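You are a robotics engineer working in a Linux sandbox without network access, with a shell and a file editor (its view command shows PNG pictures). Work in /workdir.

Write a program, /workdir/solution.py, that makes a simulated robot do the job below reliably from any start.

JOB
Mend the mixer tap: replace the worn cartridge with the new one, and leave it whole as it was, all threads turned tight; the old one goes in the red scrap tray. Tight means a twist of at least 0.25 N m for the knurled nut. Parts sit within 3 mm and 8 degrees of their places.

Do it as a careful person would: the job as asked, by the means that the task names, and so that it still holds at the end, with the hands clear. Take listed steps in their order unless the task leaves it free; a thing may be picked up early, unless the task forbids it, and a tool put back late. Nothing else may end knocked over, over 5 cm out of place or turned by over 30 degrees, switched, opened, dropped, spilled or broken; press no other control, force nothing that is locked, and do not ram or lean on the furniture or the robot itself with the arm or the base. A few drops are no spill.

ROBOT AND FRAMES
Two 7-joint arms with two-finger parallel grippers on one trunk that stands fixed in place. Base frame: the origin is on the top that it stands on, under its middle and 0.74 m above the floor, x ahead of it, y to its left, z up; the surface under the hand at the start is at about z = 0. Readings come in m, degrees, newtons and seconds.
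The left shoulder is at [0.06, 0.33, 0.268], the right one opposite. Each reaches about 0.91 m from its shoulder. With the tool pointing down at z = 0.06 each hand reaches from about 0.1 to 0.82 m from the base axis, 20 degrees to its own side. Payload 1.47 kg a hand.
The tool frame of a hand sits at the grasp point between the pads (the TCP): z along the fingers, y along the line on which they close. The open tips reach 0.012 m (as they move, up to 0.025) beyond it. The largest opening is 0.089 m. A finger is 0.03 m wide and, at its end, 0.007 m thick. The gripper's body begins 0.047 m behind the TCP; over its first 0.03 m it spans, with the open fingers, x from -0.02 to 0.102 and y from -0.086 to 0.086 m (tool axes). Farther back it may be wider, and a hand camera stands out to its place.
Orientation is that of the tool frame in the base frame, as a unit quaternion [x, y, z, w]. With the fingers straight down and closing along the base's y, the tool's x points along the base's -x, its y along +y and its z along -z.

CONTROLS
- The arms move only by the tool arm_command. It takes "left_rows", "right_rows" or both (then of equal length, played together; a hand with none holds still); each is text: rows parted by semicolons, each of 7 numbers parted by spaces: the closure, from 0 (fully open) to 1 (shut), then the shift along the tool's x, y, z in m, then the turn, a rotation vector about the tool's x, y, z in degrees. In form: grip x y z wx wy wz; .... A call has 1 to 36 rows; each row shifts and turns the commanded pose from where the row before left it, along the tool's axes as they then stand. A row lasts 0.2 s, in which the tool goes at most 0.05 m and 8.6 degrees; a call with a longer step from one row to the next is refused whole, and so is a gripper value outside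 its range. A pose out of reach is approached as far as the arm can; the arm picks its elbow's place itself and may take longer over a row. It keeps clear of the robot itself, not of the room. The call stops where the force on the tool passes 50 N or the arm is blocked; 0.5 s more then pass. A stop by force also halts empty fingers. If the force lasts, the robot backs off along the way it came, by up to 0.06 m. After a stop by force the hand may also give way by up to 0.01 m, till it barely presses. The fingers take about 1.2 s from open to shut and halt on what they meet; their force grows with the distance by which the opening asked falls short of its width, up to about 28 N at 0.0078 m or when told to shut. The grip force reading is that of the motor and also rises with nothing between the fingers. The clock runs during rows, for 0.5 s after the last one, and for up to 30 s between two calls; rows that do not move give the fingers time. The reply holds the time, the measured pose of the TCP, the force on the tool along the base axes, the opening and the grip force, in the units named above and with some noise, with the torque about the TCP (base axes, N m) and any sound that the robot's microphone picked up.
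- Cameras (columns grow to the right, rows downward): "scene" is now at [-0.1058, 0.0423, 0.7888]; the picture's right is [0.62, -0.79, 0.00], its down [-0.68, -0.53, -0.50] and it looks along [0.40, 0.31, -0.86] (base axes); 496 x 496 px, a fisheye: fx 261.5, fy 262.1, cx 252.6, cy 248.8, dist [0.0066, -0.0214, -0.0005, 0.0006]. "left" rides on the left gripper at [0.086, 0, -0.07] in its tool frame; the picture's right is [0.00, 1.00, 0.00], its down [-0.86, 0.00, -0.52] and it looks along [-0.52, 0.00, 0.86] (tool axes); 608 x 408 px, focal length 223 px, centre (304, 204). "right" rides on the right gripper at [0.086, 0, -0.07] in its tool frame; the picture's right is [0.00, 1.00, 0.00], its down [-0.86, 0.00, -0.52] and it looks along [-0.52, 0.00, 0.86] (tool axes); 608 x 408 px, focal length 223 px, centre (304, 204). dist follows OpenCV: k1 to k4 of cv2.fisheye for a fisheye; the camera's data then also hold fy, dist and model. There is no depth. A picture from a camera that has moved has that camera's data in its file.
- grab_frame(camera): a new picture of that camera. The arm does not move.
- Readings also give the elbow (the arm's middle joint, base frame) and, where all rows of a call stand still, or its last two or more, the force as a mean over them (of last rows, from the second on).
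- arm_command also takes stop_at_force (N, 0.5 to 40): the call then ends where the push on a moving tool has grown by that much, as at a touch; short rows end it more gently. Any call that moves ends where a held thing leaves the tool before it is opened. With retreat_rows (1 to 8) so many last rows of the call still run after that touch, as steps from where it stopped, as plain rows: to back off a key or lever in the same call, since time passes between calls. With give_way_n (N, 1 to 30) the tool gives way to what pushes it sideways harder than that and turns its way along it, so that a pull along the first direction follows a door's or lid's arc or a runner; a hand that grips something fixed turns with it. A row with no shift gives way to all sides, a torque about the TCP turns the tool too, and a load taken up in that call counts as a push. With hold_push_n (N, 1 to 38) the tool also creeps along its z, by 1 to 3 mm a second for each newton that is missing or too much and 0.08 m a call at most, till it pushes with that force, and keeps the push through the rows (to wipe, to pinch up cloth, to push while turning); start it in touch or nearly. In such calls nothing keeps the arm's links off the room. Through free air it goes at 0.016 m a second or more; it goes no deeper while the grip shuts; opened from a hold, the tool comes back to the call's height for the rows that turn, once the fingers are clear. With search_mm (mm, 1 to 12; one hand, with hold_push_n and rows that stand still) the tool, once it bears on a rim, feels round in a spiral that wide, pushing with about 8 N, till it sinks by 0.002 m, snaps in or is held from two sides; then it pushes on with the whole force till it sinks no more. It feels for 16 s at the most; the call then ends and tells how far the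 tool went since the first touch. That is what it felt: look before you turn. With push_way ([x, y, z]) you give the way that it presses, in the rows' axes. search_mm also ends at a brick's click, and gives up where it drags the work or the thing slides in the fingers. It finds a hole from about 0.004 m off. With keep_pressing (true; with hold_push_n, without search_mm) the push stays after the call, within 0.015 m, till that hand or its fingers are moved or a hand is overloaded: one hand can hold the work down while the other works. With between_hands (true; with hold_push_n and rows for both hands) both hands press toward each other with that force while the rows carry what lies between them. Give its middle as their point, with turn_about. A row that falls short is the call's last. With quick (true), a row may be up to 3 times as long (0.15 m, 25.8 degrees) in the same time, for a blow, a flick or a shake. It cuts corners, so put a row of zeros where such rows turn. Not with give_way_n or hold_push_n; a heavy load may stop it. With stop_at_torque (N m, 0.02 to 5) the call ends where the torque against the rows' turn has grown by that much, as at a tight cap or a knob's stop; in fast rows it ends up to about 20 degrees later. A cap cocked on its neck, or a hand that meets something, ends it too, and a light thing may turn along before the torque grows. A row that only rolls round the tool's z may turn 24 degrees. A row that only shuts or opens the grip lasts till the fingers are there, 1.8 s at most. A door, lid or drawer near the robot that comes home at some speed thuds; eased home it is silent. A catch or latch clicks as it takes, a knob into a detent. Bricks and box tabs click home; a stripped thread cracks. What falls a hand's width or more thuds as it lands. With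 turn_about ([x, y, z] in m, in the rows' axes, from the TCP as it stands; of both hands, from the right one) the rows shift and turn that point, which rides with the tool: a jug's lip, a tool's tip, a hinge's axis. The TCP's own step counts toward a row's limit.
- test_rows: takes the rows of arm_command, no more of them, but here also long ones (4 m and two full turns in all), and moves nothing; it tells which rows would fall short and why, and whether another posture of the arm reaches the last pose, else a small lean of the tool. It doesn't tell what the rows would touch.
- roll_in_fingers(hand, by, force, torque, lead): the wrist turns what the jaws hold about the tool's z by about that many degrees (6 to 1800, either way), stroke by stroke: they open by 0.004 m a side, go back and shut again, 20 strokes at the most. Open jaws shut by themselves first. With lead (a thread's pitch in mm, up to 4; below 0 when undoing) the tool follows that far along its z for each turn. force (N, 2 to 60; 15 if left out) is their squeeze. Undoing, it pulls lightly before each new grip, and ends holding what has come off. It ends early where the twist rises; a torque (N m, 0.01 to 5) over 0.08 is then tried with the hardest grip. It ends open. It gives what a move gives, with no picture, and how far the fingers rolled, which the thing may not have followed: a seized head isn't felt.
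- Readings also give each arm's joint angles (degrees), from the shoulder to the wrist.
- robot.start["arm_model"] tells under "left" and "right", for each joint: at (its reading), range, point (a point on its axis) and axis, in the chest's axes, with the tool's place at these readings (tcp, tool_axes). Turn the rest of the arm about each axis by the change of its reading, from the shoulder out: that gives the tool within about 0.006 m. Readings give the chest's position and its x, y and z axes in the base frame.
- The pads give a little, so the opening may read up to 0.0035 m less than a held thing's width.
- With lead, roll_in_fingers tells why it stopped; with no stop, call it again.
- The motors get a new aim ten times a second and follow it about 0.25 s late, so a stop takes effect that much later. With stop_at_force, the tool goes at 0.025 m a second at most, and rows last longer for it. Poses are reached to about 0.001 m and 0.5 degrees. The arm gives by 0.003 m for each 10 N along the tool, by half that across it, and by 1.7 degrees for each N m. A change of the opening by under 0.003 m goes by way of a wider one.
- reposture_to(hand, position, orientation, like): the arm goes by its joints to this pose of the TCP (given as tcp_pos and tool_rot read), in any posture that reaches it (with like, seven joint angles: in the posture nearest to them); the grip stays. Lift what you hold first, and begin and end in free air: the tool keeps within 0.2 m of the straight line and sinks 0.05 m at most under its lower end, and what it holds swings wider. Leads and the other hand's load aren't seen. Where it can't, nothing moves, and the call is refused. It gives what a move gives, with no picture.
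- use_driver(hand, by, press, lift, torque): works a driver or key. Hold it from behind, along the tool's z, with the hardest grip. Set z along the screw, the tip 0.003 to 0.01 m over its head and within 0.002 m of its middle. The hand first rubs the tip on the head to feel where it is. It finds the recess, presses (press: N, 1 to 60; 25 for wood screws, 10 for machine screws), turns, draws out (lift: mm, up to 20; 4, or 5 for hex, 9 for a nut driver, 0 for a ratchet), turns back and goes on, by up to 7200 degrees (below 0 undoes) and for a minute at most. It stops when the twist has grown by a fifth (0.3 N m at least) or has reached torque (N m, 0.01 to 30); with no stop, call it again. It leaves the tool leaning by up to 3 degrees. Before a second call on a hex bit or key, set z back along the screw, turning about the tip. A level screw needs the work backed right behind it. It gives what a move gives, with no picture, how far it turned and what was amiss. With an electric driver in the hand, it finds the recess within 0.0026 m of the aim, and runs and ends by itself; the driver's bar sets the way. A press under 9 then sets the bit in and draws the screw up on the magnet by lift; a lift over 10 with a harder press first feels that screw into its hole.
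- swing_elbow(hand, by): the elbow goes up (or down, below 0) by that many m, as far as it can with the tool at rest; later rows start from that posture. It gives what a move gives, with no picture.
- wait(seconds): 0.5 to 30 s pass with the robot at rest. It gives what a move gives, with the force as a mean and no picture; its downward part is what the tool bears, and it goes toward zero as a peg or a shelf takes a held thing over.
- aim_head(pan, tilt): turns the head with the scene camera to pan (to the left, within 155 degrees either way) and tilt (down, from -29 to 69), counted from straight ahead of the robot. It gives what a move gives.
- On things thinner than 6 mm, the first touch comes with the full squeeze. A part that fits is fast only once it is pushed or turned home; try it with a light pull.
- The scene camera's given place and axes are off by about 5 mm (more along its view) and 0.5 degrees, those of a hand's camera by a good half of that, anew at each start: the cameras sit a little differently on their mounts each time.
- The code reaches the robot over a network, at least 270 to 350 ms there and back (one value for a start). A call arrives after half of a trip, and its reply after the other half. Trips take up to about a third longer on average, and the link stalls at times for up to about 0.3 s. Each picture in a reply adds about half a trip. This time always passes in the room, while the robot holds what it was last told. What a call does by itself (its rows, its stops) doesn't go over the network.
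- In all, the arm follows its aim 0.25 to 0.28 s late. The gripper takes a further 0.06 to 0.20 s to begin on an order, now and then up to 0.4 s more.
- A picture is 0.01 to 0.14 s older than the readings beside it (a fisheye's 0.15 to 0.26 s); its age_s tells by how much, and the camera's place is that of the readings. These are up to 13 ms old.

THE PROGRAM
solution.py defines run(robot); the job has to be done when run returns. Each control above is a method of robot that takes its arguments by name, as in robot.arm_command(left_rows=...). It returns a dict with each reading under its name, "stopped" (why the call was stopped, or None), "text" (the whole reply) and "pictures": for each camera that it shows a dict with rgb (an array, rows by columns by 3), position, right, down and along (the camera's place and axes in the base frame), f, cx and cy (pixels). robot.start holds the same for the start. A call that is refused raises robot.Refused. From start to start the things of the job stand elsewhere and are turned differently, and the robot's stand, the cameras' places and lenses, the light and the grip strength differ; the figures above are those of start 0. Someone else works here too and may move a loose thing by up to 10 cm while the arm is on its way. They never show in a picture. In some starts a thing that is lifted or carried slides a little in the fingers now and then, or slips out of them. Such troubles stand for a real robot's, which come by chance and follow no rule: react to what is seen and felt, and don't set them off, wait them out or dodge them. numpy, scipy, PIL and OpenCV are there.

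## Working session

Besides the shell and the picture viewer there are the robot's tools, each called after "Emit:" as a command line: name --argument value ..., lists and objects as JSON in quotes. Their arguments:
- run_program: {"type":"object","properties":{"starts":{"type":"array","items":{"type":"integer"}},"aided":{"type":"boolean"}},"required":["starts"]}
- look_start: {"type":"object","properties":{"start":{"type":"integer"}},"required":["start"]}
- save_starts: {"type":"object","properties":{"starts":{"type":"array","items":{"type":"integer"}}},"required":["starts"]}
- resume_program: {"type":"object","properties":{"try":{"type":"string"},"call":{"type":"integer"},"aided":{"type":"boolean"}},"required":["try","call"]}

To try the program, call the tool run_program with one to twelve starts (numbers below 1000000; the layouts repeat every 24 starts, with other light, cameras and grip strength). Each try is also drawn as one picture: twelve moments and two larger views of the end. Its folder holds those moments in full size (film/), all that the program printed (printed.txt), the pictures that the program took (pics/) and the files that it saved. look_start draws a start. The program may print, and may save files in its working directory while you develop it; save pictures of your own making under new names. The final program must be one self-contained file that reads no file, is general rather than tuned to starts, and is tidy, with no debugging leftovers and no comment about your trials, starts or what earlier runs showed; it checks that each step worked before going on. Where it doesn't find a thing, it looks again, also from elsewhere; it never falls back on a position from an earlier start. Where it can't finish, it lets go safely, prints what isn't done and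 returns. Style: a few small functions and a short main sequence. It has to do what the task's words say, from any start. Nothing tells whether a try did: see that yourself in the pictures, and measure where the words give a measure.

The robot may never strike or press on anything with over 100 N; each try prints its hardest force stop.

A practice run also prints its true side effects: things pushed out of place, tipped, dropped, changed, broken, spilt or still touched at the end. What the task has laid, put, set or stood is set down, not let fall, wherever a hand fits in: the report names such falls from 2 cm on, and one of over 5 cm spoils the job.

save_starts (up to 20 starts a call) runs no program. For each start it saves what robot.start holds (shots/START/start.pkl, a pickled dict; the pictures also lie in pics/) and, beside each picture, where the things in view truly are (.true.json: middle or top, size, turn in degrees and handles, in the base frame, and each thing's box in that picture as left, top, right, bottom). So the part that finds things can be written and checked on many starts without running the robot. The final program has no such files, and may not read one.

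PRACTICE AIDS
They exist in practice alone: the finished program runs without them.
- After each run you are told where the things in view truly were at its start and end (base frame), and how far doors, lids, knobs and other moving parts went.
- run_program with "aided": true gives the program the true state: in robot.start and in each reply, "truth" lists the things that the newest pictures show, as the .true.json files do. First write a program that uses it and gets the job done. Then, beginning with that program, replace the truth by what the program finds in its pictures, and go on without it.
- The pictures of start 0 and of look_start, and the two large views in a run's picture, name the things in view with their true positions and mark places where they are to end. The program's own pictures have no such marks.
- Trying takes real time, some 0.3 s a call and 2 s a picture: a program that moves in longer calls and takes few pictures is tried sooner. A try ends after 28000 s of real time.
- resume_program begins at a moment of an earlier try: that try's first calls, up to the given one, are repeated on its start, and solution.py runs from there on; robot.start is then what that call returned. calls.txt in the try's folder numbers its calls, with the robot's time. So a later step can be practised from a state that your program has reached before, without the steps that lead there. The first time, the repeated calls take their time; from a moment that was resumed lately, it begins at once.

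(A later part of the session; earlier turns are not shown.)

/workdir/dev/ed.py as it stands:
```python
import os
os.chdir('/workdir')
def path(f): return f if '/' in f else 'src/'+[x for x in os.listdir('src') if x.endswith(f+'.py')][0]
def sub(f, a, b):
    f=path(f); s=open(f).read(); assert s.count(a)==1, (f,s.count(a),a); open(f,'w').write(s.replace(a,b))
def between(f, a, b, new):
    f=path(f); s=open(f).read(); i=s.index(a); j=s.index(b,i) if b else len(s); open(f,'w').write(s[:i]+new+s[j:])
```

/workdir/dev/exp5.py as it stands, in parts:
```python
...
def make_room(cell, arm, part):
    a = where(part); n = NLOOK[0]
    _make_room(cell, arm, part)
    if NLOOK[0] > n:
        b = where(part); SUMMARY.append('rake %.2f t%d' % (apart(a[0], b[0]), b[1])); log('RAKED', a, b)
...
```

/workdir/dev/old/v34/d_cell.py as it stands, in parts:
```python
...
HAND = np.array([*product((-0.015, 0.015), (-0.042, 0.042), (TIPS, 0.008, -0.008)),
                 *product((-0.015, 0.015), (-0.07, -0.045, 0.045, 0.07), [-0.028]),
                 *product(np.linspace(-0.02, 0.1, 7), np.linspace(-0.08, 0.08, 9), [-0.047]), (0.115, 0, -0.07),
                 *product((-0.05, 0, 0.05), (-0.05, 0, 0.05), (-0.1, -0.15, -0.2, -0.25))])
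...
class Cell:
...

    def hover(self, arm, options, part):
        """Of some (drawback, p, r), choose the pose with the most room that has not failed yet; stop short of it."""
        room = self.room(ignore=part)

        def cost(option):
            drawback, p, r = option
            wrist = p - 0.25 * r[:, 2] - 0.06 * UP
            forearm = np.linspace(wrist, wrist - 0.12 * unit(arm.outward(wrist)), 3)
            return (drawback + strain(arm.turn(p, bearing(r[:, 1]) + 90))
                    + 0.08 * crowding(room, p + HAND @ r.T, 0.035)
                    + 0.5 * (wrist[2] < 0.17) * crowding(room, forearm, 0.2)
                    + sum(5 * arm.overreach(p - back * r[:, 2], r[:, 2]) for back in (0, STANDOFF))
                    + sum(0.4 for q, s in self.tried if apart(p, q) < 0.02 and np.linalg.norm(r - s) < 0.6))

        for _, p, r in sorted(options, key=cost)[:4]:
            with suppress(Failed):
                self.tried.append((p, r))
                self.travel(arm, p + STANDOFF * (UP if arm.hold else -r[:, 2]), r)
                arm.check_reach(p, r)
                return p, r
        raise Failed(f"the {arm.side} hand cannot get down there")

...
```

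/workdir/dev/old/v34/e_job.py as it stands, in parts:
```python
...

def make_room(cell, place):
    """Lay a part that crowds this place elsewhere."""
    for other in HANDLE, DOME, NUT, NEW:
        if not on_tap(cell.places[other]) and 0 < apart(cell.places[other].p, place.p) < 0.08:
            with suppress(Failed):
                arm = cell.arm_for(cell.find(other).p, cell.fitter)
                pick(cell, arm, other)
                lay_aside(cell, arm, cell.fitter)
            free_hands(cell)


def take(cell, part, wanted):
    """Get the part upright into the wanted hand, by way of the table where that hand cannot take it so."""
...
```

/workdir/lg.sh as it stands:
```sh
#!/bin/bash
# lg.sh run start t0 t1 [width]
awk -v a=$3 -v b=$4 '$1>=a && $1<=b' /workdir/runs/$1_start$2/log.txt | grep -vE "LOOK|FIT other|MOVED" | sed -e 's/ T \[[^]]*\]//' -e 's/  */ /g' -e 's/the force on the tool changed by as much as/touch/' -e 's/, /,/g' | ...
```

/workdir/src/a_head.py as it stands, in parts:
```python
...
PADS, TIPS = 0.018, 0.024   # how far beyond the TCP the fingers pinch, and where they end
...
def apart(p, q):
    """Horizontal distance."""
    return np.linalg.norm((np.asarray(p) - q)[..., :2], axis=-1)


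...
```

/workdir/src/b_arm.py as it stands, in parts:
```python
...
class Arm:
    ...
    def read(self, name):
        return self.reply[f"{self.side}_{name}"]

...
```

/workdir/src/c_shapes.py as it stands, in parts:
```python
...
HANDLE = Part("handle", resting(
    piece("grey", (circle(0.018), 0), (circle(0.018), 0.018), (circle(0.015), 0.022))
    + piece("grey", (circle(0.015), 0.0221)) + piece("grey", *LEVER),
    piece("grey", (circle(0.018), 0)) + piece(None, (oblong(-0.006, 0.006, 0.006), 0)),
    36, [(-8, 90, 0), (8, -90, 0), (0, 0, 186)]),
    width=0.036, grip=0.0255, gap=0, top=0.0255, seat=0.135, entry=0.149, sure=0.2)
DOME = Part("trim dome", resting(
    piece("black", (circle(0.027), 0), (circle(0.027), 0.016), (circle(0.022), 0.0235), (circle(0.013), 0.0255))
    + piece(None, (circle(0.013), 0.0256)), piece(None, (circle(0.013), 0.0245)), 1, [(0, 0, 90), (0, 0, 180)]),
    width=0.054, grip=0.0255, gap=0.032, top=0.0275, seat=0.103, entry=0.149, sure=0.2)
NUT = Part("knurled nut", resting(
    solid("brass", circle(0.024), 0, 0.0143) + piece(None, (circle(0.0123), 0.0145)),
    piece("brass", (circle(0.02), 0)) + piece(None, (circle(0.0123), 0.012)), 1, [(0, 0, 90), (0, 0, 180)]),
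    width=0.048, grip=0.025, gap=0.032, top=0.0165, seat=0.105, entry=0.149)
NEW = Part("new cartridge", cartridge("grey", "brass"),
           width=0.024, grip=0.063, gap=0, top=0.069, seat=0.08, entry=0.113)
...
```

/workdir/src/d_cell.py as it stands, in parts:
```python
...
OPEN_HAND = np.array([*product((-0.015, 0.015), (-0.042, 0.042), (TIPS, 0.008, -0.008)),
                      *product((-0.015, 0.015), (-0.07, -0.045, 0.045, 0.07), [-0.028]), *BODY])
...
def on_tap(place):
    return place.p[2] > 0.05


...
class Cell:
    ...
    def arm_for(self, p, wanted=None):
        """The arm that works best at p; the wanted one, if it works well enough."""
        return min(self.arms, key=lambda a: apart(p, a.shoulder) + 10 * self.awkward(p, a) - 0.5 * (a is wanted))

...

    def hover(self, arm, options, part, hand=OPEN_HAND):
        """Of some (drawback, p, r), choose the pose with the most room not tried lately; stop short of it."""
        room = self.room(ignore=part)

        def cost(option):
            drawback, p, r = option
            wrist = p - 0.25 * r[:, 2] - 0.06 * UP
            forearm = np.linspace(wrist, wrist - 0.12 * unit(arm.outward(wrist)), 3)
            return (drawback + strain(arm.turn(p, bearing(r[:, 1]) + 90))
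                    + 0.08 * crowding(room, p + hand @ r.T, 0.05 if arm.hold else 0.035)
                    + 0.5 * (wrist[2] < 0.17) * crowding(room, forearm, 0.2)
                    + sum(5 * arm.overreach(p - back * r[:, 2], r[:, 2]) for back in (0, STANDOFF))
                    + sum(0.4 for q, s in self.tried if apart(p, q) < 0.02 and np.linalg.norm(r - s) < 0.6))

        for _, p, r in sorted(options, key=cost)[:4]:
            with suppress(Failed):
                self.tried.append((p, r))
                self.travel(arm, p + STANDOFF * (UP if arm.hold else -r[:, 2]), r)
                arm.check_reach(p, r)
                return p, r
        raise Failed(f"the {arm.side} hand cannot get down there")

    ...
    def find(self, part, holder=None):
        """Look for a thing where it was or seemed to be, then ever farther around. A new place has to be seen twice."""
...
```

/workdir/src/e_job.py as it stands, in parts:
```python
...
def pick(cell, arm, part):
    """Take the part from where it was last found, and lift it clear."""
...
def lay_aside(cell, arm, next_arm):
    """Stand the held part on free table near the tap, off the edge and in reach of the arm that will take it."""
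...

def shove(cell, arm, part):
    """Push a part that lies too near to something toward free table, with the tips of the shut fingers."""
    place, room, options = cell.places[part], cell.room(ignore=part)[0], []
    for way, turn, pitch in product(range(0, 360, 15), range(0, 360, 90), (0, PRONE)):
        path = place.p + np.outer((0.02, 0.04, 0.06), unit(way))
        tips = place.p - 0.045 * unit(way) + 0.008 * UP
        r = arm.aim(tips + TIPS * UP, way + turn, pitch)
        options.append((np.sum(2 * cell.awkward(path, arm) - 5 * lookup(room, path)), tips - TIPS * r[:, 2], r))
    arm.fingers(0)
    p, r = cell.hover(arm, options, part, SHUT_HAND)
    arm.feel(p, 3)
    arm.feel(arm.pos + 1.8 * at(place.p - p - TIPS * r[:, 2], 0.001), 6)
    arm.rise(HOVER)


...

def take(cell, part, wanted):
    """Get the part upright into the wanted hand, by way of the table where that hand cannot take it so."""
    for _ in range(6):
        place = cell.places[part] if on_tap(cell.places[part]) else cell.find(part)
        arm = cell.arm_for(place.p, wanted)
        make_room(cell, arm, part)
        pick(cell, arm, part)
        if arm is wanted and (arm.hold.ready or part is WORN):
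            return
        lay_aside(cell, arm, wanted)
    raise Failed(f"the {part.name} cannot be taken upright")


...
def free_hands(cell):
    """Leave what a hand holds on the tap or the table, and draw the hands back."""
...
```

```bash
cd /workdir; for s in 104 1 4 12 17 20 7; do echo "== $s"; awk '/ RAKE /{p=1} p{print} / RAKED /{p=0}' runs/040_start$s/log.txt | grep -E "RAKED| feel |stopped" | sed -e 's/ T \[[^]]*\]//' -e 's/ J \[[^]]*\]//' -e 's/ F \[[^]]*\]//' -e 's/  */ /g' -e 's/(.* hand): the force on the tool changed by as much as.*//' -e 's/array//g' | cut -c1-130 | head -24; done
```

```text
== 104
 406.3 feel r [0.3559, -0.231, 0.0296] h 30.0 lean 30.1 w 0.0 
 408.6 feel r [0.349, -0.2188, 0.0305] h 30.0 lean 30.1 w 0.0 stopped in row 7 
 416.5 RAKED (([ 0.319, -0.197, 0.023]), 46) (([ 0.319, -0.195, 0.023]), 49)
 597.4 feel r [0.2297, -0.3217, 0.0309] h 254.6 lean 13.1 w 0.0 
 599.8 feel r [0.234, -0.307, 0.0313] h 254.7 lean 12.9 w 0.0 stopped in row 7 
 607.9 RAKED (([ 0.234, -0.278, 0.026]), 33) (([ 0.242, -0.269, 0.029]), 43)
1137.4 feel r [0.192, -0.121, 0.031] h 179.5 lean 0.3 w 0.0 
1140.9 feel r [0.2257, -0.1206, 0.0338] h 179.5 lean 0.4 w 0.0 stopped in row 13 
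1152.0 RAKED (([ 0.239, -0.121, 0.02 ]), 34) (([ 0.266, -0.121, 0.02 ]), 33)
== 1
 405.5 move l [0.4629, 0.0223, 0.0823] h 165.3 lean 29.7 w 0.0002 stopped in row 6 
 425.6 feel l [0.4862, 0.0006, 0.0288] h 180.1 lean 29.5 w 0.0002 
 432.5 feel l [0.5683, 0.0011, 0.0317] h 180.1 lean 29.5 w 0.0002 
 447.1 RAKED (([0.546, 0.005, 0.023]), 47) (([ 0.612, -0.011, 0.008]), 0)
 497.5 feel l [0.6473, 0.0389, 0.0468] h 45.0 lean 30.1 w 0.0001 stopped in row 10 
 499.3 feel l [0.6446, 0.0354, 0.0489] h 45.1 lean 29.5 w 0.0001 stopped in row 5 
 508.3 RAKED (([ 0.598, -0.009, 0.008]), 0) (([ 0.598, -0.009, 0.008]), 0)
 615.0 feel l [0.5404, -0.0221, 0.0287] h 195.2 lean 30.1 w 0.0 
 619.6 feel l [0.5882, -0.0097, 0.0294] h 195.2 lean 30.1 w 0.0 stopped in row 19 
 633.6 RAKED (([ 0.595, -0.009, 0.008]), 0) (([ 0.637, -0.009, 0.008]), 0)
 690.7 feel l [0.6862, -0.0046, 0.0364] h 74.9 lean 29.8 w 0.0 stopped in row 15 
 695.0 feel l [0.6448, 0.0081, 0.0382] h 74.9 lean 29.8 w 0.0 stopped in row 17 
 706.7 RAKED (([ 0.637, -0.009, 0.008]), 0) (([ 0.617, -0.011, 0.008]), 0)
 761.1 feel l [0.6566, 0.0095, 0.0322] h 30.0 lean 0.0 w 0.0002 
 762.7 feel l [0.6532, 0.0089, 0.033] h 30.0 lean 0.1 w 0.0002 stopped in row 4 
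 769.4 RAKED (([ 0.617, -0.011, 0.008]), 0) (([ 0.617, -0.011, 0.008]), 0)
 890.1 feel l [0.3694, 0.0115, 0.0286] h 180.1 lean 30.0 w 0.0 stopped in row 18 
 894.2 feel l [0.4083, 0.0109, 0.0291] h 180.2 lean 30.1 w 0.0 stopped in row 16 
 907.2 RAKED (([0.429, 0.011, 0.014]), 180) (([0.461, 0.011, 0.014]), 180)
== 4
 346.9 feel r [0.0861, -0.1707, 0.03] h 149.1 lean 15.0 w 0.0 
 350.1 feel r [0.0996, -0.1469, 0.0307] h 149.0 lean 15.0 w 0.0 stopped in row 12 
 360.1 RAKED (([ 0.109, -0.134, 0.021]), 41) (([ 0.12 , -0.117, 0.02 ]), 36)
 493.4 feel r [0.087, -0.1274, 0.0323] h 210.1 lean 4.1 w 0.0 
 496.0 feel r [0.1017, -0.1182, 0.0331] h 210.0 lean 4.1 w 0.0 stopped in row 8 
 810.1 feel r [0.1041, -0.1311, 0.0461] h 150.1 lean 4.6 w 0.0 stopped in row 12 
 811.5 feel r [0.105, -0.1294, 0.0464] h 150.1 lean 4.5 w 0.0 stopped in row 2 
1024.4 feel r [0.2899, -0.118, 0.0242] h 45.2 lean 0.6 w 0.0889 
1041.6 feel r [0.232, -0.1378, 0.122] h 32.4 lean 0.2 w 0.0535 
1048.0 feel r [0.232, -0.1376, 0.0475] h 32.4 lean 0.2 w 0.0535 stopped in row 27 
1073.3 feel r [0.2425, -0.1784, 0.033] h 14.9 lean 0.1 w 0.0001 
1076.4 feel r [0.2363, -0.1531, 0.0333] h 15.1 lean 0.4 w 0.0001 stopped in row 11 
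1085.8 RAKED (([ 0.232, -0.135, 0.026]), 31) (([ 0.225, -0.11 , 0.025]), 27)
1156.5 feel r [0.2359, -0.1537, 0.0325] h 14.9 lean 0.1 w 0.0001 
1159.2 feel r [0.2311, -0.1332, 0.0331] h 15.1 lean 0.0 w 0.0001 stopped in row 9 
1169.1 RAKED (([ 0.225, -0.11 , 0.025]), 27) (([ 0.217, -0.091, 0.024]), 25)
== 12
 377.0 feel r [0.3206, -0.1707, 0.0315] h 14.7 lean 0.2 w 0.0 
 383.9 feel r [0.3417, -0.2498, 0.0336] h 14.7 lean 0.2 w 0.0 
 392.7 RAKED (([ 0.329, -0.214, 0.008]), 180) (([ 0.329, -0.214, 0.008]), 180)
 679.5 feel r [0.1583, -0.1879, 0.0295] h 195.9 lean 12.0 w 0.0 
 681.1 feel r [0.1583, -0.1833, 0.0293] h 195.9 lean 12.0 w 0.0 stopped in row 4 
 689.8 RAKED (([ 0.143, -0.15 , 0.014]), 180) (([ 0.142, -0.144, 0.014]), 180)
1694.5 feel r [0.7299, -0.7857, 0.0287] h 124.0 lean 33.8 w 0.0 stopped in row 16 
1701.3 feel r [0.6588, -0.8258, 0.0315] h 124.0 lean 33.8 w 0.0 
1710.3 RAKED (([ 0.18 , -0.115, 0.025]), 43) (([ 0.18 , -0.115, 0.025]), 43)
== 17
 355.7 feel l [0.0728, 0.1937, 0.0314] h 163.8 lean 21.0 w 0.0 
 358.1 feel l [0.0894, 0.1895, 0.0319] h 163.7 lean 20.9 w 0.0 stopped in row 8 
 366.8 RAKED (([0.114, 0.186, 0.02 ]), 33) (([0.128, 0.183, 0.022]), 42)
 448.2 feel l [0.0834, 0.1722, 0.0297] h 180.1 lean 14.9 w 0.0 
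 449.6 feel l [0.0863, 0.1725, 0.0297] h 180.0 lean 15.0 w 0.0 stopped in row 3 
 456.0 RAKED (([0.128, 0.183, 0.022]), 42) (([0.128, 0.183, 0.022]), 42)
 536.2 feel l [0.0875, 0.2031, 0.0286] h 224.8 lean 30.0 w 0.0 
 538.1 feel l [0.0949, 0.195, 0.0287] h 224.8 lean 30.0 w 0.0 stopped in row 6 
 546.0 RAKED (([0.128, 0.183, 0.022]), 42) (([0.13 , 0.18 , 0.023]), 47)
 665.1 feel l [0.0938, 0.185, 0.0472] h 148.2 lean 20.1 w 0.0003 stopped in row 11 
 666.4 feel l [0.094, 0.1846, 0.0475] h 148.2 lean 20.0 w 0.0003 stopped in row 2 
 675.4 RAKED (([0.13 , 0.18 , 0.023]), 47) (([0.13 , 0.18 , 0.023]), 47)
 750.2 feel l [0.0854, 0.1715, 0.0302] h 179.9 lean 15.0 w 0.0 
 751.4 feel l [0.0859, 0.1713, 0.0303] h 179.6 lean 15.0 w 0.0 stopped in row 2 
 758.0 RAKED (([0.13 , 0.18 , 0.023]), 47) (([0.13 , 0.18 , 0.023]), 47)
 856.9 move l [0.1075, 0.1854, 0.0833] h 226.5 lean 19.9 w 0.0 stopped in row 7 (left hand): the force on the tool passed its limi
 876.0 feel l [0.0932, 0.1923, 0.0324] h 242.0 lean 20.1 w 0.0 
 877.5 feel l [0.0953, 0.191, 0.0321] h 242.0 lean 19.9 w 0.0 stopped in row 3 
 885.4 RAKED (([0.13 , 0.18 , 0.023]), 47) (([0.13 , 0.18 , 0.023]), 47)
1011.2 feel l [0.0768, 0.1625, 0.0287] h 195.1 lean 29.9 w 0.0 stopped in row 17 
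1014.6 feel l [0.0855, 0.165, 0.0286] h 195.0 lean 29.9 w 0.0 stopped in row 6 
1023.7 RAKED (([0.13 , 0.18 , 0.023]), 47) (([0.132, 0.183, 0.023]), 49)
1100.5 feel l [0.0919, 0.203, 0.0289] h 224.9 lean 30.3 w 0.0 
1102.3 feel l [0.097, 0.1974, 0.0289] h 224.9 lean 30.3 w 0.0 stopped in row 5 
== 20
 364.4 feel l [0.1376, -0.0547, 0.0295] h 210.0 lean 30.4 w 0.0001 
 366.2 feel l [0.1338, -0.0505, 0.0311] h 209.9 lean 30.3 w 0.0001 stopped in row 5 
 374.6 RAKED (([ 0.128, -0.017, 0.021]), 39) (([ 0.128, -0.013, 0.022]), 45)
 414.4 feel l [0.0898, -0.0363, 0.0301] h -74.8 lean 30.2 w 0.0 
 417.2 feel l [0.1088, -0.0332, 0.0317] h -75.0 lean 30.2 w 0.0 stopped in row 10 
 425.7 RAKED (([ 0.128, -0.013, 0.022]), 45) (([ 0.135, -0.016, 0.023]), 47)
 508.7 feel l [0.1352, -0.0629, 0.0322] h 179.8 lean 0.3 w 0.0001 
 510.8 feel l [0.1339, -0.0525, 0.0332] h 179.8 lean 0.3 w 0.0001 stopped in row 7 
 518.5 RAKED (([ 0.135, -0.016, 0.023]), 47) (([ 0.133, -0.014, 0.023]), 48)
 603.2 feel l [0.1427, -0.0878, 0.0287] h 194.9 lean 30.2 w 0.0 stopped in row 18 
 607.1 feel l [0.1329, -0.0527, 0.0303] h 194.8 lean 30.0 w 0.0 stopped in row 15 
 618.8 RAKED (([ 0.139, -0.04 , 0.02 ]), 33) (([ 0.131, -0.012, 0.023]), 51)
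 670.6 move l [0.1523, -0.0907, 0.0834] h -75.0 lean 29.9 w 0.0 stopped in row 6 
 697.2 feel l [0.0906, -0.0351, 0.0304] h -75.2 lean 30.2 w 0.0 
 699.7 feel l [0.1065, -0.032, 0.0307] h -75.2 lean 30.2 w 0.0 stopped in row 8 
 707.9 RAKED (([ 0.131, -0.012, 0.023]), 51) (([ 0.132, -0.013, 0.023]), 52)
 805.0 feel l [0.1541, -0.0527, 0.0638] h 210.3 lean 0.2 w 0.0 stopped in row 7 
 811.8 feel l [0.1126, 0.0185, 0.0661] h 210.3 lean 0.2 w 0.0 
 818.2 RAKED (([ 0.132, -0.013, 0.023]), 52) (([ 0.121, -0.015, 0.02 ]), 36)
 967.1 feel l [0.2728, -0.0085, 0.0324] h 14.8 lean 0.3 w 0.0 
 974.0 feel l [0.2942, -0.0859, 0.0352] h 14.8 lean 0.3 w 0.0 
 984.7 RAKED (([ 0.285, -0.05 , 0.014]), 180) (([ 0.307, -0.124, 0.014]), 180)
1028.6 feel l [0.3196, -0.1304, 0.0641] h 149.7 lean 29.6 w 0.0002 stopped in row 3 
1030.1 feel l [0.3188, -0.1302, 0.0648] h 149.5 lean 29.4 w 0.0002 stopped in row 3 
== 7
 377.7 feel l [0.555, 0.1424, 0.0444] h 59.9 lean 30.1 w 0.0002 stopped in row 11 
 384.6 feel l [0.5943, 0.2139, 0.0448] h 60.0 lean 30.1 w 0.0002 
 393.7 RAKED (([0.565, 0.165, 0.008]), 180) (([0.565, 0.165, 0.008]), 180)
```

```bash
cd /workdir; grep -h "leant" runs/040_start*/log.txt | sed -e 's/.*\] the/the/' | cut -c1-120; mkdir -p dev/old/v36shove && cp src/* dev/old/v36shove/
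cat > /tmp/e.py <<'EOF'
exec(open('/workdir/dev/ed.py').read())
between('job', 'def shove(cell', 'def take(cell', '''def make_room(cell, place):
    """Lay a part that crowds this place elsewhere."""
    for other in HANDLE, DOME, NUT, NEW:
        if not on_tap(cell.places[other]) and 0 < apart(cell.places[other].p, place.p) < 0.08:
            with suppress(Failed):
                arm = cell.arm_for(cell.find(other).p, cell.fitter)
                pick(cell, arm, other)
                lay_aside(cell, arm, cell.fitter)
            free_hands(cell)


''')
sub('job', '''        arm = cell.arm_for(place.p, wanted)
        make_room(cell, arm, part)
''', '''        if len(cell.tried) > 1 and not on_tap(place):
            make_room(cell, place)
        arm = cell.arm_for(place.p, wanted)
''')
sub('cell', 'def hover(self, arm, options, part, hand=OPEN_HAND):', 'def hover(self, arm, options, part):')
sub('cell', 'p + hand @ r.T', 'p + HAND @ r.T')
EOF
python3 /tmp/e.py; sed -n 1,16p dev/old/v34/d_cell.py
```

```text
the right forearm leant on something, up to 52 N stopped (right hand): the arm was blocked (forearm on something outside
the left wrist leant on something, up to 26 N 
the left wrist leant on something, up to 55 N stopped in row 3 (left hand): the arm was blocked (hand on something outsi
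the left wrist leant on something, up to 5 N 


# ---------------------------------------------------------------- finding things, and room among them

# Points of a hand in its tool frame: all over it, and round what one open finger hides from the camera.
HAND = np.array([*product((-0.015, 0.015), (-0.042, 0.042), (TIPS, 0.008, -0.008)),
                 *product((-0.015, 0.015), (-0.07, -0.045, 0.045, 0.07), [-0.028]),
                 *product(np.linspace(-0.02, 0.1, 7), np.linspace(-0.08, 0.08, 9), [-0.047]), (0.115, 0, -0.07),
                 *product((-0.05, 0, 0.05), (-0.05, 0, 0.05), (-0.1, -0.15, -0.2, -0.25))])
FINGER = np.array([*product((-0.016, 0.016), (0.044, 0.052), [0.014]),
                   *product((-0.02, 0.02), (0.035, 0.086), [-0.047])])


def on_tap(place):
    return place.p[2] > 0.05
```

```bash
cd /workdir; cat > /tmp/e.py <<'EOF'
exec(open('/workdir/dev/ed.py').read())
between('cell', 'BODY = [', 'FINGER =', '''HAND = np.array([*product((-0.015, 0.015), (-0.042, 0.042), (TIPS, 0.008, -0.008)),
                 *product((-0.015, 0.015), (-0.07, -0.045, 0.045, 0.07), [-0.028]),
                 *product(np.linspace(-0.02, 0.1, 7), np.linspace(-0.08, 0.08, 9), [-0.047]), (0.115, 0, -0.07),
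                 *product((-0.05, 0, 0.05), (-0.05, 0, 0.05), (-0.1, -0.15, -0.2, -0.25))])
''')
EOF
python3 /tmp/e.py; diff -r dev/old/v34 src; ./lg.sh 040 14 335 700 170 | grep -vE "FIT|REFUSED|fingers" | head -90
```

```text
diff -r dev/old/v34/a_head.py src/a_head.py
78a79,83
> def highest(values):
>     """The point of the map with the highest value."""
>     return GRID.reshape(-1, 3)[values.argmax()]
> 
> 
83c88
<         found.append(GRID.reshape(-1, 3)[values.argmax()])
---
>         found.append(highest(values))
diff -r dev/old/v34/d_cell.py src/d_cell.py
39c39
<         self.tried, self.spots = [], []             # the poses and viewpoints that have not led to success
---
>         self.tried, self.spots = [], []             # the poses and viewpoints used since the last success
115c115
<         """Of some (drawback, p, r), choose the pose with the most room that has not failed yet; stop short of it."""
---
>         """Of some (drawback, p, r), choose the pose with the most room not tried lately; stop short of it."""
123c123
<                     + 0.08 * crowding(room, p + HAND @ r.T, 0.035)
---
>                     + 0.08 * crowding(room, p + HAND @ r.T, 0.05 if arm.hold else 0.035)
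171c171
<         spot = at(GRID.reshape(-1, 3)[np.argmin(cost + sum(apart(GRID, spot) < 0.06 for spot in self.spots))], HOVER)
---
>         spot = at(highest(-cost - sum(apart(GRID, spot) < 0.06 for spot in self.spots)), HOVER)
diff -r dev/old/v34/e_job.py src/e_job.py
34c34
<     for _ in range(3):
---
>     for doubt in 0.9, 0.7, 0.5:
43c43
<         cell.places[part] = same if same.score > 0.9 * other.score else other
---
>         cell.places[part] = same if same.score > doubt * other.score else other
76c76
<     cell.tried.clear()
---
>     del cell.tried[:-1]
107c107
<     if not arm.feel(p - 0.04 * UP, 3) or arm.pos[2] > p[2] + 0.02 + 0.005 * len(cell.tried):
---
>     if not arm.feel(p - 0.04 * UP, 3) or arm.pos[2] > p[2] + min(0.04, 0.015 + 0.005 * len(cell.tried)):
109c109
<     cell.tried.clear()
---
>     del cell.tried[:-1]
137c137
<         if cell.tried and not on_tap(place):
---
>         if len(cell.tried) > 1 and not on_tap(place):
 335.4 reposture_to r [0.1543,-0.1304,0.2296] h 46.2 lean 0.3 F [0.0,0.5,-0.2] w 0.089 J [ 62 -54 1 157 1 76 17] 
 335.4 SEARCH knurled nut score 0.21 shape 2 at [ 0.0213 -0.0567 0. ] err [ 1.3 -0.7] yaw 71.0 tilt 180
 338.8 reposture_to r [0.1846,-0.0697,0.2295] h 70.4 lean 0.2 F [0.7,1.1,0.0] w 0.089 J [ 63 -36 0 148 0 68 -6] 
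 338.8 SEARCH knurled nut score 0.19 shape 2 at [ 0.0218 -0.0567 0. ] err [ 1.8 -0.7] yaw 71.0 tilt 180
 338.8 RAKE knurled nut
 345.6 reposture_to r [0.0334,-0.1002,0.2299] h 195.2 lean 0.2 F [-0.1,-0.8,0.5] w 0.0003 J [ 96 -51 0 156 0 74 -98] 
 352.9 move r [0.0337,-0.1004,0.0775] h 195.1 lean 0.2 F [0.3,-0.9,0.0] w 0.0003 J [ 95 -34 1 175 0 39 -98] 
 357.6 feel r [0.0325,-0.1005,0.0323] h 195.1 lean 0.3 F [0.2,0.4,0.4] w 0.0003 J [ 96 -20 0 176 1 24 -99] 
 360.3 feel r [0.0273,-0.0808,0.0331] h 195.1 lean 0.3 F [-0.9,0.0,0.3] w 0.0003 J [ 96 -16 1 172 1 23 -98] 
 362.7 move r [0.0284,-0.0821,0.2292] h 195.1 lean 0.3 F [0.2,0.1,0.2] w 0.0003 J [ 95 -46 1 154 1 71 -99] 
 368.8 reposture_to r [0.136,-0.1176,0.2299] h 46.8 lean 0.3 F [-0.5,-0.5,0.1] w 0.0888 J [ 68 -52 1 157 1 75 21] 
 368.8 SEARCH knurled nut score 0.00 shape None at [0. 0. 0.] err [-19. 52.] yaw 70.0 tilt 180
 372.5 reposture_to r [0.1903,-0.1482,0.2295] h 83.8 lean 0.2 F [0.9,-0.1,-0.2] w 0.0888 J [ 55 -53 0 157 0 75 -29] 
 372.5 SEARCH knurled nut score 0.09 shape 1 at [ 0.0364 -0.0531 0. ] err [17.4 -1.1] yaw -125.6 tilt 180
 376.3 reposture_to r [0.1959,0.0866,0.2301] h 52.2 lean 0.3 F [0.1,-0.5,0.5] w 0.0888 J [ 72 -5 0 122 0 63 19] 
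 376.3 SEARCH knurled nut score 0.06 shape 1 at [ 0.0155 -0.0726 0. ] err [ -3.5 -20.6] yaw 35.6 tilt 180
 379.2 reposture_to r [0.2501,0.1221,0.2301] h 54.3 lean 0.3 F [-0.5,-0.7,0.0] w 0.0888 J [ 69 4 -2 111 0 64 12] 
 379.2 SEARCH knurled nut score 0.04 shape 1 at [ 0.0038 -0.098 0. ] err [-15.2 -46. ] yaw 25.0 tilt 180
 382.7 move r [0.2501,0.1206,0.3502] h 54.4 lean 0.3 F [0.8,0.6,0.0] w 0.0888 J [68 2 -1 94 0 83 12] 
 387.4 reposture_to r [-0.0382,-0.5259,0.3498] h 218.3 lean 0.3 F [-0.3,-0.7,-0.7] w 0.0888 J [-113 -50 -2 136 -1 94 27] 
 389.7 move r [-0.039,-0.5262,0.2318] h 218.1 lean 0.4 F [-0.2,-0.2,0.6] w 0.0888 J [-113 -54 -2 157 -2 76 27] 
 389.7 SEARCH knurled nut score 0.01 shape 1 at [-0.1065 -0.317 0. ] err [-125.5 -265. ] yaw 110.6 tilt 180
 394.7 reposture_to r [0.3041,-0.2195,0.2304] h 24.2 lean 0.4 F [0.5,0.0,0.7] w 0.0888 J [ 23 -41 0 151 0 70 0] 
 394.7 SEARCH knurled nut score 0.03 shape 1 at [ 0.3062 -0.1994 0. ] err [ 287.2 -147.4] yaw 102.5 tilt 180
 398.9 reposture_to r [0.3042,0.0318,0.2305] h 105.0 lean 0.3 F [0.7,0.2,0.3] w 0.0888 J [ 54 -6 1 123 0 62 -49] 
 398.9 SEARCH knurled nut score 0.06 shape 1 at [ 0.0154 -0.0708 0. ] err [ -3.6 -18.8] yaw -165.6 tilt 180
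 404.8 reposture_to r [-0.0378,-0.5865,0.2303] h 234.5 lean 0.1 F [-0.5,-0.7,0.5] w 0.0888 J [-108 -40 -2 151 -1 69 16] 
 404.8 SEARCH knurled nut score 0.00 shape 2 at [-0.3549 -0.1512 0. ] err [-373.9 -99.2] yaw 70.0 tilt 180
 410.4 reposture_to r [0.1839,-0.0705,0.2302] h 68.0 lean 0.1 F [-0.9,-0.4,-0.5] w 0.0888 J [ 63 -37 1 149 0 67 -4] 
 410.4 SEARCH knurled nut score 0.10 shape 1 at [ 0.037 -0.0465 0. ] err [18. 5.5] yaw -128.1 tilt 180
 416.3 reposture_to r [0.016,-0.5563,0.2297] h 251.9 lean 0.1 F [-0.7,-0.2,0.2] w 0.0888 J [-101 -51 0 156 0 74 6] 
 416.3 SEARCH knurled nut score 0.01 shape 0 at [-0.2865 -0.3688 0. ] err [-305.5 -316.8] yaw 70.0 tilt 180
 416.3 PRINT fetch knurled nut: the knurled nut is nowhere to be seen
 422.1 reposture_to r [0.2016,-0.0108,0.2297] h 89.5 lean 0.3 F [-0.2,-0.1,1.2] w 0.0888 J [ 64 -23 1 139 0 64 -23] 
 422.1 SEARCH knurled nut score 0.10 shape 1 at [ 0.0343 -0.0614 0. ] err [15.3 -9.4] yaw 14.4 tilt 180
 426.4 reposture_to r [0.2381,-0.184,0.2298] h 75.0 lean 0.3 F [-0.2,-0.4,0.4] w 0.0888 J [ 38 -51 0 156 0 74 -36] 
 426.4 SEARCH knurled nut score 0.11 shape 1 at [ 0.0353 -0.0535 0. ] err [16.3 -1.5] yaw 55.0 tilt 180
 431.0 reposture_to r [0.2443,0.0493,0.2298] h 49.4 lean 0.2 F [0.4,-0.5,0.0] w 0.0888 J [ 62 -8 1 126 0 62 14] 
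 431.0 SEARCH knurled nut score 0.06 shape 1 at [ 0.0057 -0.0736 0. ] err [-13.3 -21.6] yaw 11.2 tilt 180
 435.0 reposture_to r [0.292,0.1697,0.23] h 93.4 lean 0.2 F [0.8,0.6,0.0] w 0.0888 J [ 66 15 -1 96 0 67 -28] 
 435.0 SEARCH knurled nut score 0.01 shape 1 at [0.2284 0.1562 0. ] err [209.4 208.2] yaw 126.9 tilt 180
 441.1 reposture_to r [0.0757,-0.5506,0.23] h 236.7 lean 0.3 F [-0.4,0.2,0.1] w 0.0888 J [-86 -53 0 157 0 76 36] 
 441.1 SEARCH knurled nut score 0.02 shape 1 at [-0.1315 -0.3124 0. ] err [-150.5 -260.4] yaw -16.9 tilt 180 STALE
 445.7 reposture_to r [0.3041,-0.1604,0.2302] h 20.9 lean 0.2 F [-0.3,0.1,0.2] w 0.0888 J [ 33 -34 0 147 0 67 13] 
 445.7 SEARCH knurled nut score 0.03 shape 1 at [ 0.3349 -0.1965 0. ] err [ 315.9 -144.5] yaw 65.0 tilt 180 STALE
 449.3 reposture_to r [0.3096,0.0924,0.23] h 45.8 lean 0.3 F [0.7,-0.1,-0.1] w 0.0888 J [ 55 4 4 111 0 64 14] 
 449.3 SEARCH knurled nut score 0.01 shape 1 at [0.3574 0.0307 0. ] err [338.4 82.7] yaw -110.0 tilt 180
 453.4 reposture_to r [0.2382,-0.1114,0.2298] h 81.2 lean 0.3 F [0.0,0.6,-0.6] w 0.0888 J [ 50 -38 0 150 0 68 -30] 
 453.4 SEARCH knurled nut score 0.12 shape 1 at [ 0.0387 -0.0496 0. ] err [19.7 2.4] yaw -126.2 tilt 180
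 457.2 reposture_to r [0.2499,-0.046,0.2302] h 70.8 lean 0.1 F [0.1,0.3,0.4] w 0.0888 J [ 54 -25 1 140 0 64 -15] 
 457.2 SEARCH knurled nut score 0.00 shape None at [0. 0. 0.] err [-19. 52.] yaw 70.0 tilt 180
 463.6 reposture_to r [-0.0859,-0.4909,0.2296] h 251.2 lean 0.1 F [0.0,-0.6,-1.1] w 0.0888 J [-128 -54 -2 158 -2 76 -21] 
 463.6 SEARCH knurled nut score 0.01 shape 1 at [-0.3161 -0.3454 0. ] err [-335.1 -293.4] yaw 160.6 tilt 180
 463.6 PRINT fetch knurled nut: the knurled nut is nowhere to be seen
 469.3 reposture_to r [0.2977,-0.0822,0.2295] h 69.5 lean 0.2 F [-0.2,-0.8,1.0] w 0.0888 J [ 46 -24 0 140 0 64 -23] 
 469.3 SEARCH knurled nut score 0.06 shape 1 at [ 0.0426 -0.0453 0. ] err [23.6 6.7] yaw 50.6 tilt 180
 473.4 reposture_to r [0.0583,-0.1298,0.2297] h 103.6 lean 0.3 F [-0.9,-0.3,1.3] w 0.0888 J [ 88 -59 1 159 1 79 -14] 
 473.4 SEARCH knurled nut score 0.08 shape 1 at [ 0.0102 -0.0635 0. ] err [ -8.8 -11.5] yaw -49.4 tilt 180
 477.2 reposture_to r [0.1907,0.1462,0.2298] h 65.8 lean 0.0 F [0.3,0.4,-0.3] w 0.0888 J [ 72 4 2 111 0 64 9] 
 477.2 SEARCH knurled nut score 0.02 shape 1 at [-0.0826 0.1686 0. ] err [-101.6 220.6] yaw 98.8 tilt 180
 481.0 reposture_to r [0.3048,0.2302,0.2309] h 116.5 lean 0.3 F [-0.1,0.7,0.4] w 0.0888 J [ 65 28 1 78 0 73 -49] 
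 481.0 SEARCH knurled nut score 0.07 shape 1 at [0.0919 0.2801 0. ] err [ 72.9 332.1] yaw 4.4 tilt 180
 486.3 reposture_to r [0.1356,-0.5375,0.2299] h 243.3 lean 0.1 F [-0.2,0.3,-0.4] w 0.0888 J [-69 -54 0 157 0 76 47] 
 486.3 SEARCH knurled nut score 0.03 shape 1 at [-0.1531 -0.2733 0. ] err [-172.1 -221.3] yaw 4.4 tilt 180 STALE
 490.1 reposture_to r [0.2981,-0.2793,0.2303] h -26.3 lean 0.3 F [0.1,-0.2,-0.1] w 0.0888 J [ 11 -48 0 155 0 72 37] 
 490.1 SEARCH knurled nut score 0.02 shape 1 at [ 0.3123 -0.2439 0. ] err [ 293.3 -191.9] yaw 43.1 tilt 180 STALE
 492.9 reposture_to r [0.2979,-0.3398,0.2298] h -22.3 lean 0.1 F [0.4,0.0,-0.5] w 0.0888 J [ -2 -49 0 155 0 73 19] 
 492.9 SEARCH knurled nut score 0.01 shape 2 at [0.3577 0.0415 0. ] err [338.7 93.5] yaw 70.0 tilt 180 STALE
 497.0 reposture_to r [0.0453,-0.6095,0.2298] h 239.3 lean 0.0 F [0.0,0.1,0.0] w 0.0888 J [-90 -38 -1 150 -1 68 29] 
 497.0 SEARCH knurled nut score 0.00 shape 1 at [-0.3277 -0.2519 0. ] err [-346.7 -199.9] yaw 71.2 tilt 180 STALE
 500.0 reposture_to r [0.1902,-0.5077,0.2297] h 243.6 lean 0.1 F [0.8,-0.3,-0.9] w 0.0888 J [-53 -54 0 157 0 76 62] 
 500.0 SEARCH knurled nut score 0.00 shape None at [0. 0. 0.] err [-19. 52.] yaw 70.0 tilt 180 STALE
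 502.8 reposture_to r [0.1059,-0.6037,0.2307] h 252.8 lean 0.2 F [-0.6,0.5,-0.6] w 0.0888 J [-78 -39 -1 150 0 69 27] 
 502.8 SEARCH knurled nut score 0.01 shape 0 at [-0.2762 -0.3593 0. ] err [-295.2 -307.3] yaw 70.0 tilt 180 STALE
 502.8 PRINT fetch knurled nut: the knurled nut is nowhere to be seen
 506.4 reposture_to r [0.2682,-0.3995,0.2305] h 20.6 lean 0.2 F [-0.3,0.9,0.6] w 0.0888 J [-19 -54 0 157 0 76 -39] 
 506.4 SEARCH knurled nut score 0.00 shape 2 at [-0.0095 -0.0634 0. ] err [-28.5 -11.4] yaw 70.0 tilt 180 STALE
 509.1 reposture_to r [0.2379,-0.4601,0.2299] h 26.6 lean 0.1 F [0.6,-0.5,0.2] w 0.0888 J [-36 -54 0 157 0 76 -63] 
 509.1 SEARCH knurled nut score 0.02 shape 1 at [-0.0164 -0.1554 0. ] err [ -35.4 -103.4] yaw 61.9 tilt 180 STALE
 513.4 reposture_to r [0.2311,0.1946,0.2301] h 77.7 lean 0.2 F [-0.1,-0.1,-0.2] w 0.0888 J [70 15 1 96 0 67 -5] 
 513.4 SEARCH knurled nut score 0.02 shape 2 at [ 0.0322 -0.0859 0. ] err [ 13.2 -33.9] yaw 70.0 tilt 180
 517.1 reposture_to r [0.2561,0.2662,0.2298] h 141.7 lean 0.2 F [-0.5,-1.1,0.1] w 0.0888 J [ 69 32 2 72 -1 75 -69] 
 517.1 SEARCH knurled nut score 0.06 shape 1 at [0.0993 0.286 0. ] err [ 80.3 338. ] yaw 21.9 tilt 180
 522.5 reposture_to r [0.1654,-0.5919,0.2296] h 242.7 lean 0.2 F [0.0,-0.7,0.6] w 0.0888 J [-68 -38 0 149 0 68 48] 
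 522.5 SEARCH knurled nut score 0.02 shape 1 at [-0.1367 -0.2684 0. ] err [-155.7 -216.4] yaw 1.9 tilt 180 STALE
 525.9 reposture_to r [0.2983,-0.4538,0.2301] h -17.7 lean 0.2 F [-0.7,0.2,1.1] w 0.0888 J [-26 -41 0 151 0 69 -9] 
 525.9 SEARCH knurled nut score 0.01 shape 2 at [ 0.333 -0.2031 0. ] err [ 314. -151.1] yaw 70.0 tilt 180 STALE
 530.6 reposture_to r [0.3286,-0.0289,0.2303] h -31.5 lean 0.1 F [0.1,0.7,0.2] w 0.0888 J [ 47 -12 0 129 0 62 79] 
 530.6 SEARCH knurled nut score 0.03 shape 1 at [0.3728 0.0152 0. ] err [353.8 67.2] yaw 71.2 tilt 180 STALE
 536.2 reposture_to r [-0.0924,-0.5561,0.2303] h 231.8 lean 0.1 F [-1.2,0.3,-0.3] w 0.0888 J [-120 -40 -2 151 -1 69 5] 
```

```bash
cd /workdir; ./lg.sh 040 7 1330 1400 170 | grep -vE "FIT|REFUSED|fingers" | head -40; echo; ./lg.sh 040 12 1000 1700 120 | grep -E "SEARCH" | awk '$5>0.13' | head -30; echo;  ./lg.sh 040 4 360 1000 140 | grep -E "SEARCH|PRINT" | awk '$6>0.13' | head -40
```

```text
1331.6 reposture_to l [0.2259,0.29,0.3496] h -13.7 lean 0.3 F [0.3,0.3,0.1] w 0.089 J [ 13 -60 0 140 0 100 0] 
1334.0 move l [0.2258,0.2906,0.2304] h -13.7 lean 0.5 F [0.3,-0.7,-0.8] w 0.089 J [ 13 -68 0 162 0 85 0] 
1334.0 SEARCH trim dome score 0.05 shape 1 at [-0.0359 0.2312 0. ] err [-932.9 713.2] yaw 103.9 tilt 90
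1339.8 reposture_to l [0.9226,0.1163,0.2301] h -2.6 lean 60.2 F [0.1,-0.9,-0.6] w 0.089 J [14 66 0 44 1 8 21] 
1341.6 move l [0.9213,0.1162,0.2294] h 8.2 lean 59.8 F [1.4,-0.2,0.8] w 0.089 J [15 65 -3 45 7 9 34] 
1341.6 SEARCH trim dome score 0.03 shape 1 at [0.8381 0.0638 0. ] err [-58.9 545.8] yaw -81.8 tilt 90
1346.9 move l [0.9189,0.1169,0.3496] h -2.4 lean 60.1 F [0.3,0.7,-0.7] w 0.089 J [ 18 69 -23 21 28 31 15] 
1350.1 reposture_to l [0.1418,0.0681,0.3495] h -72.9 lean 0.3 F [0.9,-1.3,0.3] w 0.089 J [ 70 -39 1 131 1 88 -1] 
1352.5 move l [0.143,0.0686,0.231] h -72.4 lean 0.3 F [-0.2,0.1,0.1] w 0.089 J [ 70 -40 1 150 1 69 -1] 
1352.5 SEARCH trim dome score 0.04 shape 2 at [-0.0643 0.0687 0. ] err [-961.3 550.7] yaw 92.0 tilt 90
1356.9 move l [0.1416,0.0694,0.3491] h -72.4 lean 0.2 F [-0.4,-0.6,0.7] w 0.089 J [ 70 -40 1 131 1 88 -1] 
1356.9 PRINT fetch trim dome: the trim dome is nowhere to be seen
1360.5 reposture_to l [0.5442,0.2065,0.2293] h 4.6 lean 0.4 F [-0.3,0.2,0.2] w 0.089 J [ 19 6 -5 109 0 64 18] 
1360.5 SEARCH trim dome score 0.06 shape 1 at [0.4677 0.1937 0. ] err [-429.3 675.7] yaw -2.4 tilt 90
1364.8 reposture_to l [0.3579,0.158,0.23] h 32.3 lean 0.0 F [0.1,-0.7,-0.8] w 0.089 J [ 30 -24 0 140 0 64 62] 
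1364.8 SEARCH trim dome score 0.06 shape 1 at [0.3261 0.1241 0. ] err [-570.9 606.1] yaw -159.2 tilt 90
1371.0 reposture_to l [0.3281,0.2422,0.2302] h 261.6 lean 0.4 F [1.3,0.2,-0.6] w 0.089 J [ 18 -38 0 150 0 68 -80] 
1371.0 SEARCH trim dome score 0.07 shape 1 at [0.5335 0.105 0. ] err [-363.5 587. ] yaw -178.6 tilt 90
1376.3 reposture_to l [0.5912,0.2481,0.2303] h 259.3 lean 0.2 F [0.1,0.0,-0.3] w 0.089 J [ 10 13 -2 100 0 66 -92] 
1376.3 SEARCH trim dome score 0.07 shape 1 at [0.5163 0.3042 0. ] err [-380.7 786.2] yaw 88.9 tilt 90
1383.7 reposture_to l [0.6574,0.0798,0.23] h 39.5 lean 0.0 F [0.2,0.5,-1.0] w 0.089 J [22 37 0 63 0 78 62] 
1383.7 SEARCH trim dome score 0.12 shape 1 at [0.6237 0.1283 0. ] err [-273.3 610.3] yaw 1.4 tilt 90
1388.0 move l [0.6584,0.0795,0.3496] h 39.3 lean 7.1 F [-0.3,0.4,-0.4] w 0.089 J [23 34 0 51 0 87 62] 
1390.5 reposture_to l [0.5679,-0.3705,0.3505] h -41.8 lean 60.0 F [0.0,-0.4,-1.0] w 0.089 J [53 51 1 51 -2 17 24] 
1392.5 move l [0.568,-0.3719,0.2478] h -31.6 lean 61.2 F [-0.1,-0.4,-0.3] w 0.089 J [54 56 0 60 4 1 37] the left wrist leant on something,up to 26 N 
1394.4 move l [0.5687,-0.3719,0.2507] h -32.1 lean 61.9 F [-0.3,-0.4,0.2] w 0.089 J [54 56 0 60 4 1 36] the left wrist leant on something,up to 55 N stopped in row 3 (lef
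1396.6 move l [0.5692,-0.3717,0.3483] h -42.7 lean 59.5 F [0.1,0.3,0.8] w 0.089 J [53 52 2 49 -2 18 23] the left wrist leant on something,up to 5 N 
1399.8 reposture_to l [0.2319,0.1884,0.3493] h -15.2 lean 0.3 F [-0.6,0.3,0.3] w 0.089 J [ 41 -50 -1 136 0 93 25] 

1000.8 SEARCH handle score 0.18 shape 2 at [ 0.2959 -0.1377 0. ] err [101.6 5.4] yaw -33.2 tilt 43
1017.4 SEARCH handle score 0.17 shape 1 at [ 0.399 -0.0378 0. ] err [204.7 105.3] yaw 172.1 tilt 43
1027.1 SEARCH handle score 0.22 shape 0 at [ 0.1951 -0.147 0. ] err [ 0.8 -3.9] yaw -1.7 tilt 43
1037.2 SEARCH handle score 0.14 shape 2 at [ 0.2976 -0.1401 0. ] err [103.3 3. ] yaw -32.3 tilt 43
1046.1 SEARCH handle score 0.15 shape 1 at [ 0.1797 -0.1653 0. ] err [-14.6 -22.2] yaw -1.7 tilt 43
1054.6 SEARCH handle score 0.19 shape 1 at [ 0.3929 -0.0235 0. ] err [198.6 119.6] yaw 177.4 tilt 43
1069.3 SEARCH handle score 0.17 shape 2 at [-0.021 -0.3202 0. ] err [-215.3 -177.1] yaw 170.2 tilt 43
1079.5 SEARCH handle score 0.14 shape 1 at [ 0.0962 -0.7936 0. ] err [ -98.1 -650.5] yaw 106.8 tilt 43
1103.8 SEARCH handle score 0.17 shape 3 at [ 0.175 -0.1791 0. ] err [-19.3 -36. ] yaw 160.2 tilt 43
1116.3 SEARCH handle score 0.15 shape 2 at [ 0.5238 -0.3752 0. ] err [ 329.5 -232.2] yaw -7.3 tilt 43
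1133.2 SEARCH handle score 0.18 shape 0 at [ 0.1901 -0.1421 0. ] err [-4.2 1. ] yaw -6.7 tilt 43
1141.6 SEARCH handle score 0.18 shape 2 at [ 0.5049 -0.3226 0. ] err [ 310.6 -179.5] yaw -5.4 tilt 43
1155.1 SEARCH handle score 0.16 shape 2 at [ 0.4606 -0.1935 0. ] err [266.3 -50.4] yaw -12.9 tilt 43
1162.8 SEARCH handle score 0.15 shape 0 at [-0.0688 0.0496 0. ] err [-263.1 192.6] yaw -38.2 tilt 43
1177.4 SEARCH handle score 0.15 shape 1 at [-0.0284 -0.3227 0. ] err [-222.7 -179.6] yaw -163.6 tilt 43
1192.8 SEARCH handle score 0.18 shape 2 at [ 0.4303 -0.1041 0. ] err [236. 39.] yaw -9.8 tilt 43
1200.4 SEARCH handle score 0.16 shape 1 at [ 0.1819 -0.1491 0. ] err [-12.4 -6. ] yaw 0.8 tilt 43
1215.2 SEARCH handle score 0.15 shape 3 at [ 0.3016 -0.4092 0. ] err [ 107.3 -266.2] yaw 103.0 tilt 43
1229.5 SEARCH handle score 0.17 shape 0 at [ 0.1872 -0.1461 0. ] err [-7.1 -3. ] yaw -15.8 tilt 43
1251.2 SEARCH handle score 0.14 shape 3 at [ 0.0775 -0.2676 0. ] err [-116.8 -124.5] yaw -94.8 tilt 43
1264.1 SEARCH handle score 0.16 shape 1 at [ 0.4257 -0.1178 0. ] err [231.4 25.2] yaw 174.6 tilt 43
1278.3 SEARCH handle score 0.14 shape 0 at [ 0.174 -0.0486 0. ] err [-20.3 94.4] yaw 158.3 tilt 43
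1286.8 SEARCH handle score 0.22 shape 1 at [ 0.1699 -0.0809 0. ] err [-24.4 62.1] yaw 168.3 tilt 43
1301.5 SEARCH handle score 0.18 shape 1 at [ 0.2803 -0.1704 0. ] err [ 86. -27.3] yaw -19.2 tilt 43
1331.8 SEARCH handle score 0.16 shape 1 at [ 0.1712 -0.0724 0. ] err [-23.1 70.6] yaw 170.2 tilt 43
1345.7 SEARCH handle score 0.20 shape 1 at [ 0.384 -0.8262 0. ] err [ 189.7 -683.1] yaw 49.6 tilt 43
1381.3 SEARCH handle score 0.19 shape 1 at [ 0.0529 -0.8109 0. ] err [-141.4 -667.8] yaw -115.8 tilt 43
1389.0 SEARCH handle score 0.15 shape 3 at [ 0.4215 -0.7791 0. ] err [ 227.2 -636. ] yaw 51.1 tilt 43
1416.2 SEARCH handle score 0.17 shape 1 at [ 0.4892 -0.2831 0. ] err [ 294.9 -140.1] yaw 173.6 tilt 43
1430.0 SEARCH handle score 0.15 shape 0 at [ 0.2721 -0.0703 0. ] err [77.8 72.7] yaw 30.2 tilt 43

 360.1 SEARCH knurled nut score 0.38 shape 0 at [ 0.1166 -0.1211 0. ] err [-3.4 -4.1] yaw 149.0 tilt 36
 388.7 PRINT fetch knurled nut: the knurled nut slipped from the fingers
 410.6 SEARCH knurled nut score 0.14 shape 1 at [ 0.1254 -0.1061 0. ] err [-0.6 0.9] yaw -89.4 tilt 90
 417.2 SEARCH knurled nut score 0.15 shape 1 at [ 0.1263 -0.1066 0. ] err [0.3 0.4] yaw -91.9 tilt 90
 467.6 PRINT fetch knurled nut: the right hand cannot get down there
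 473.0 SEARCH knurled nut score 0.19 shape 1 at [ 0.1248 -0.1063 0. ] err [-1.2 0.7] yaw -91.2 tilt 90
 546.4 PRINT fetch knurled nut: the knurled nut is nowhere to be seen
 593.0 PRINT fetch knurled nut: the knurled nut is nowhere to be seen
 638.8 PRINT fetch knurled nut: the knurled nut is nowhere to be seen
 687.0 PRINT fetch knurled nut: the knurled nut is nowhere to be seen
 729.4 PRINT fetch knurled nut: the knurled nut is nowhere to be seen
 778.7 PRINT fetch knurled nut: the knurled nut is nowhere to be seen
 793.1 SEARCH knurled nut score 0.16 shape 1 at [ 0.1262 -0.0955 0. ] err [-9.8 3.5] yaw 118.9 tilt 101
 862.7 PRINT fetch knurled nut: the knurled nut is nowhere to be seen
 907.7 PRINT fetch knurled nut: the knurled nut is nowhere to be seen
 952.7 PRINT fetch knurled nut: the knurled nut is nowhere to be seen
 998.9 PRINT fetch knurled nut: the knurled nut is nowhere to be seen
```

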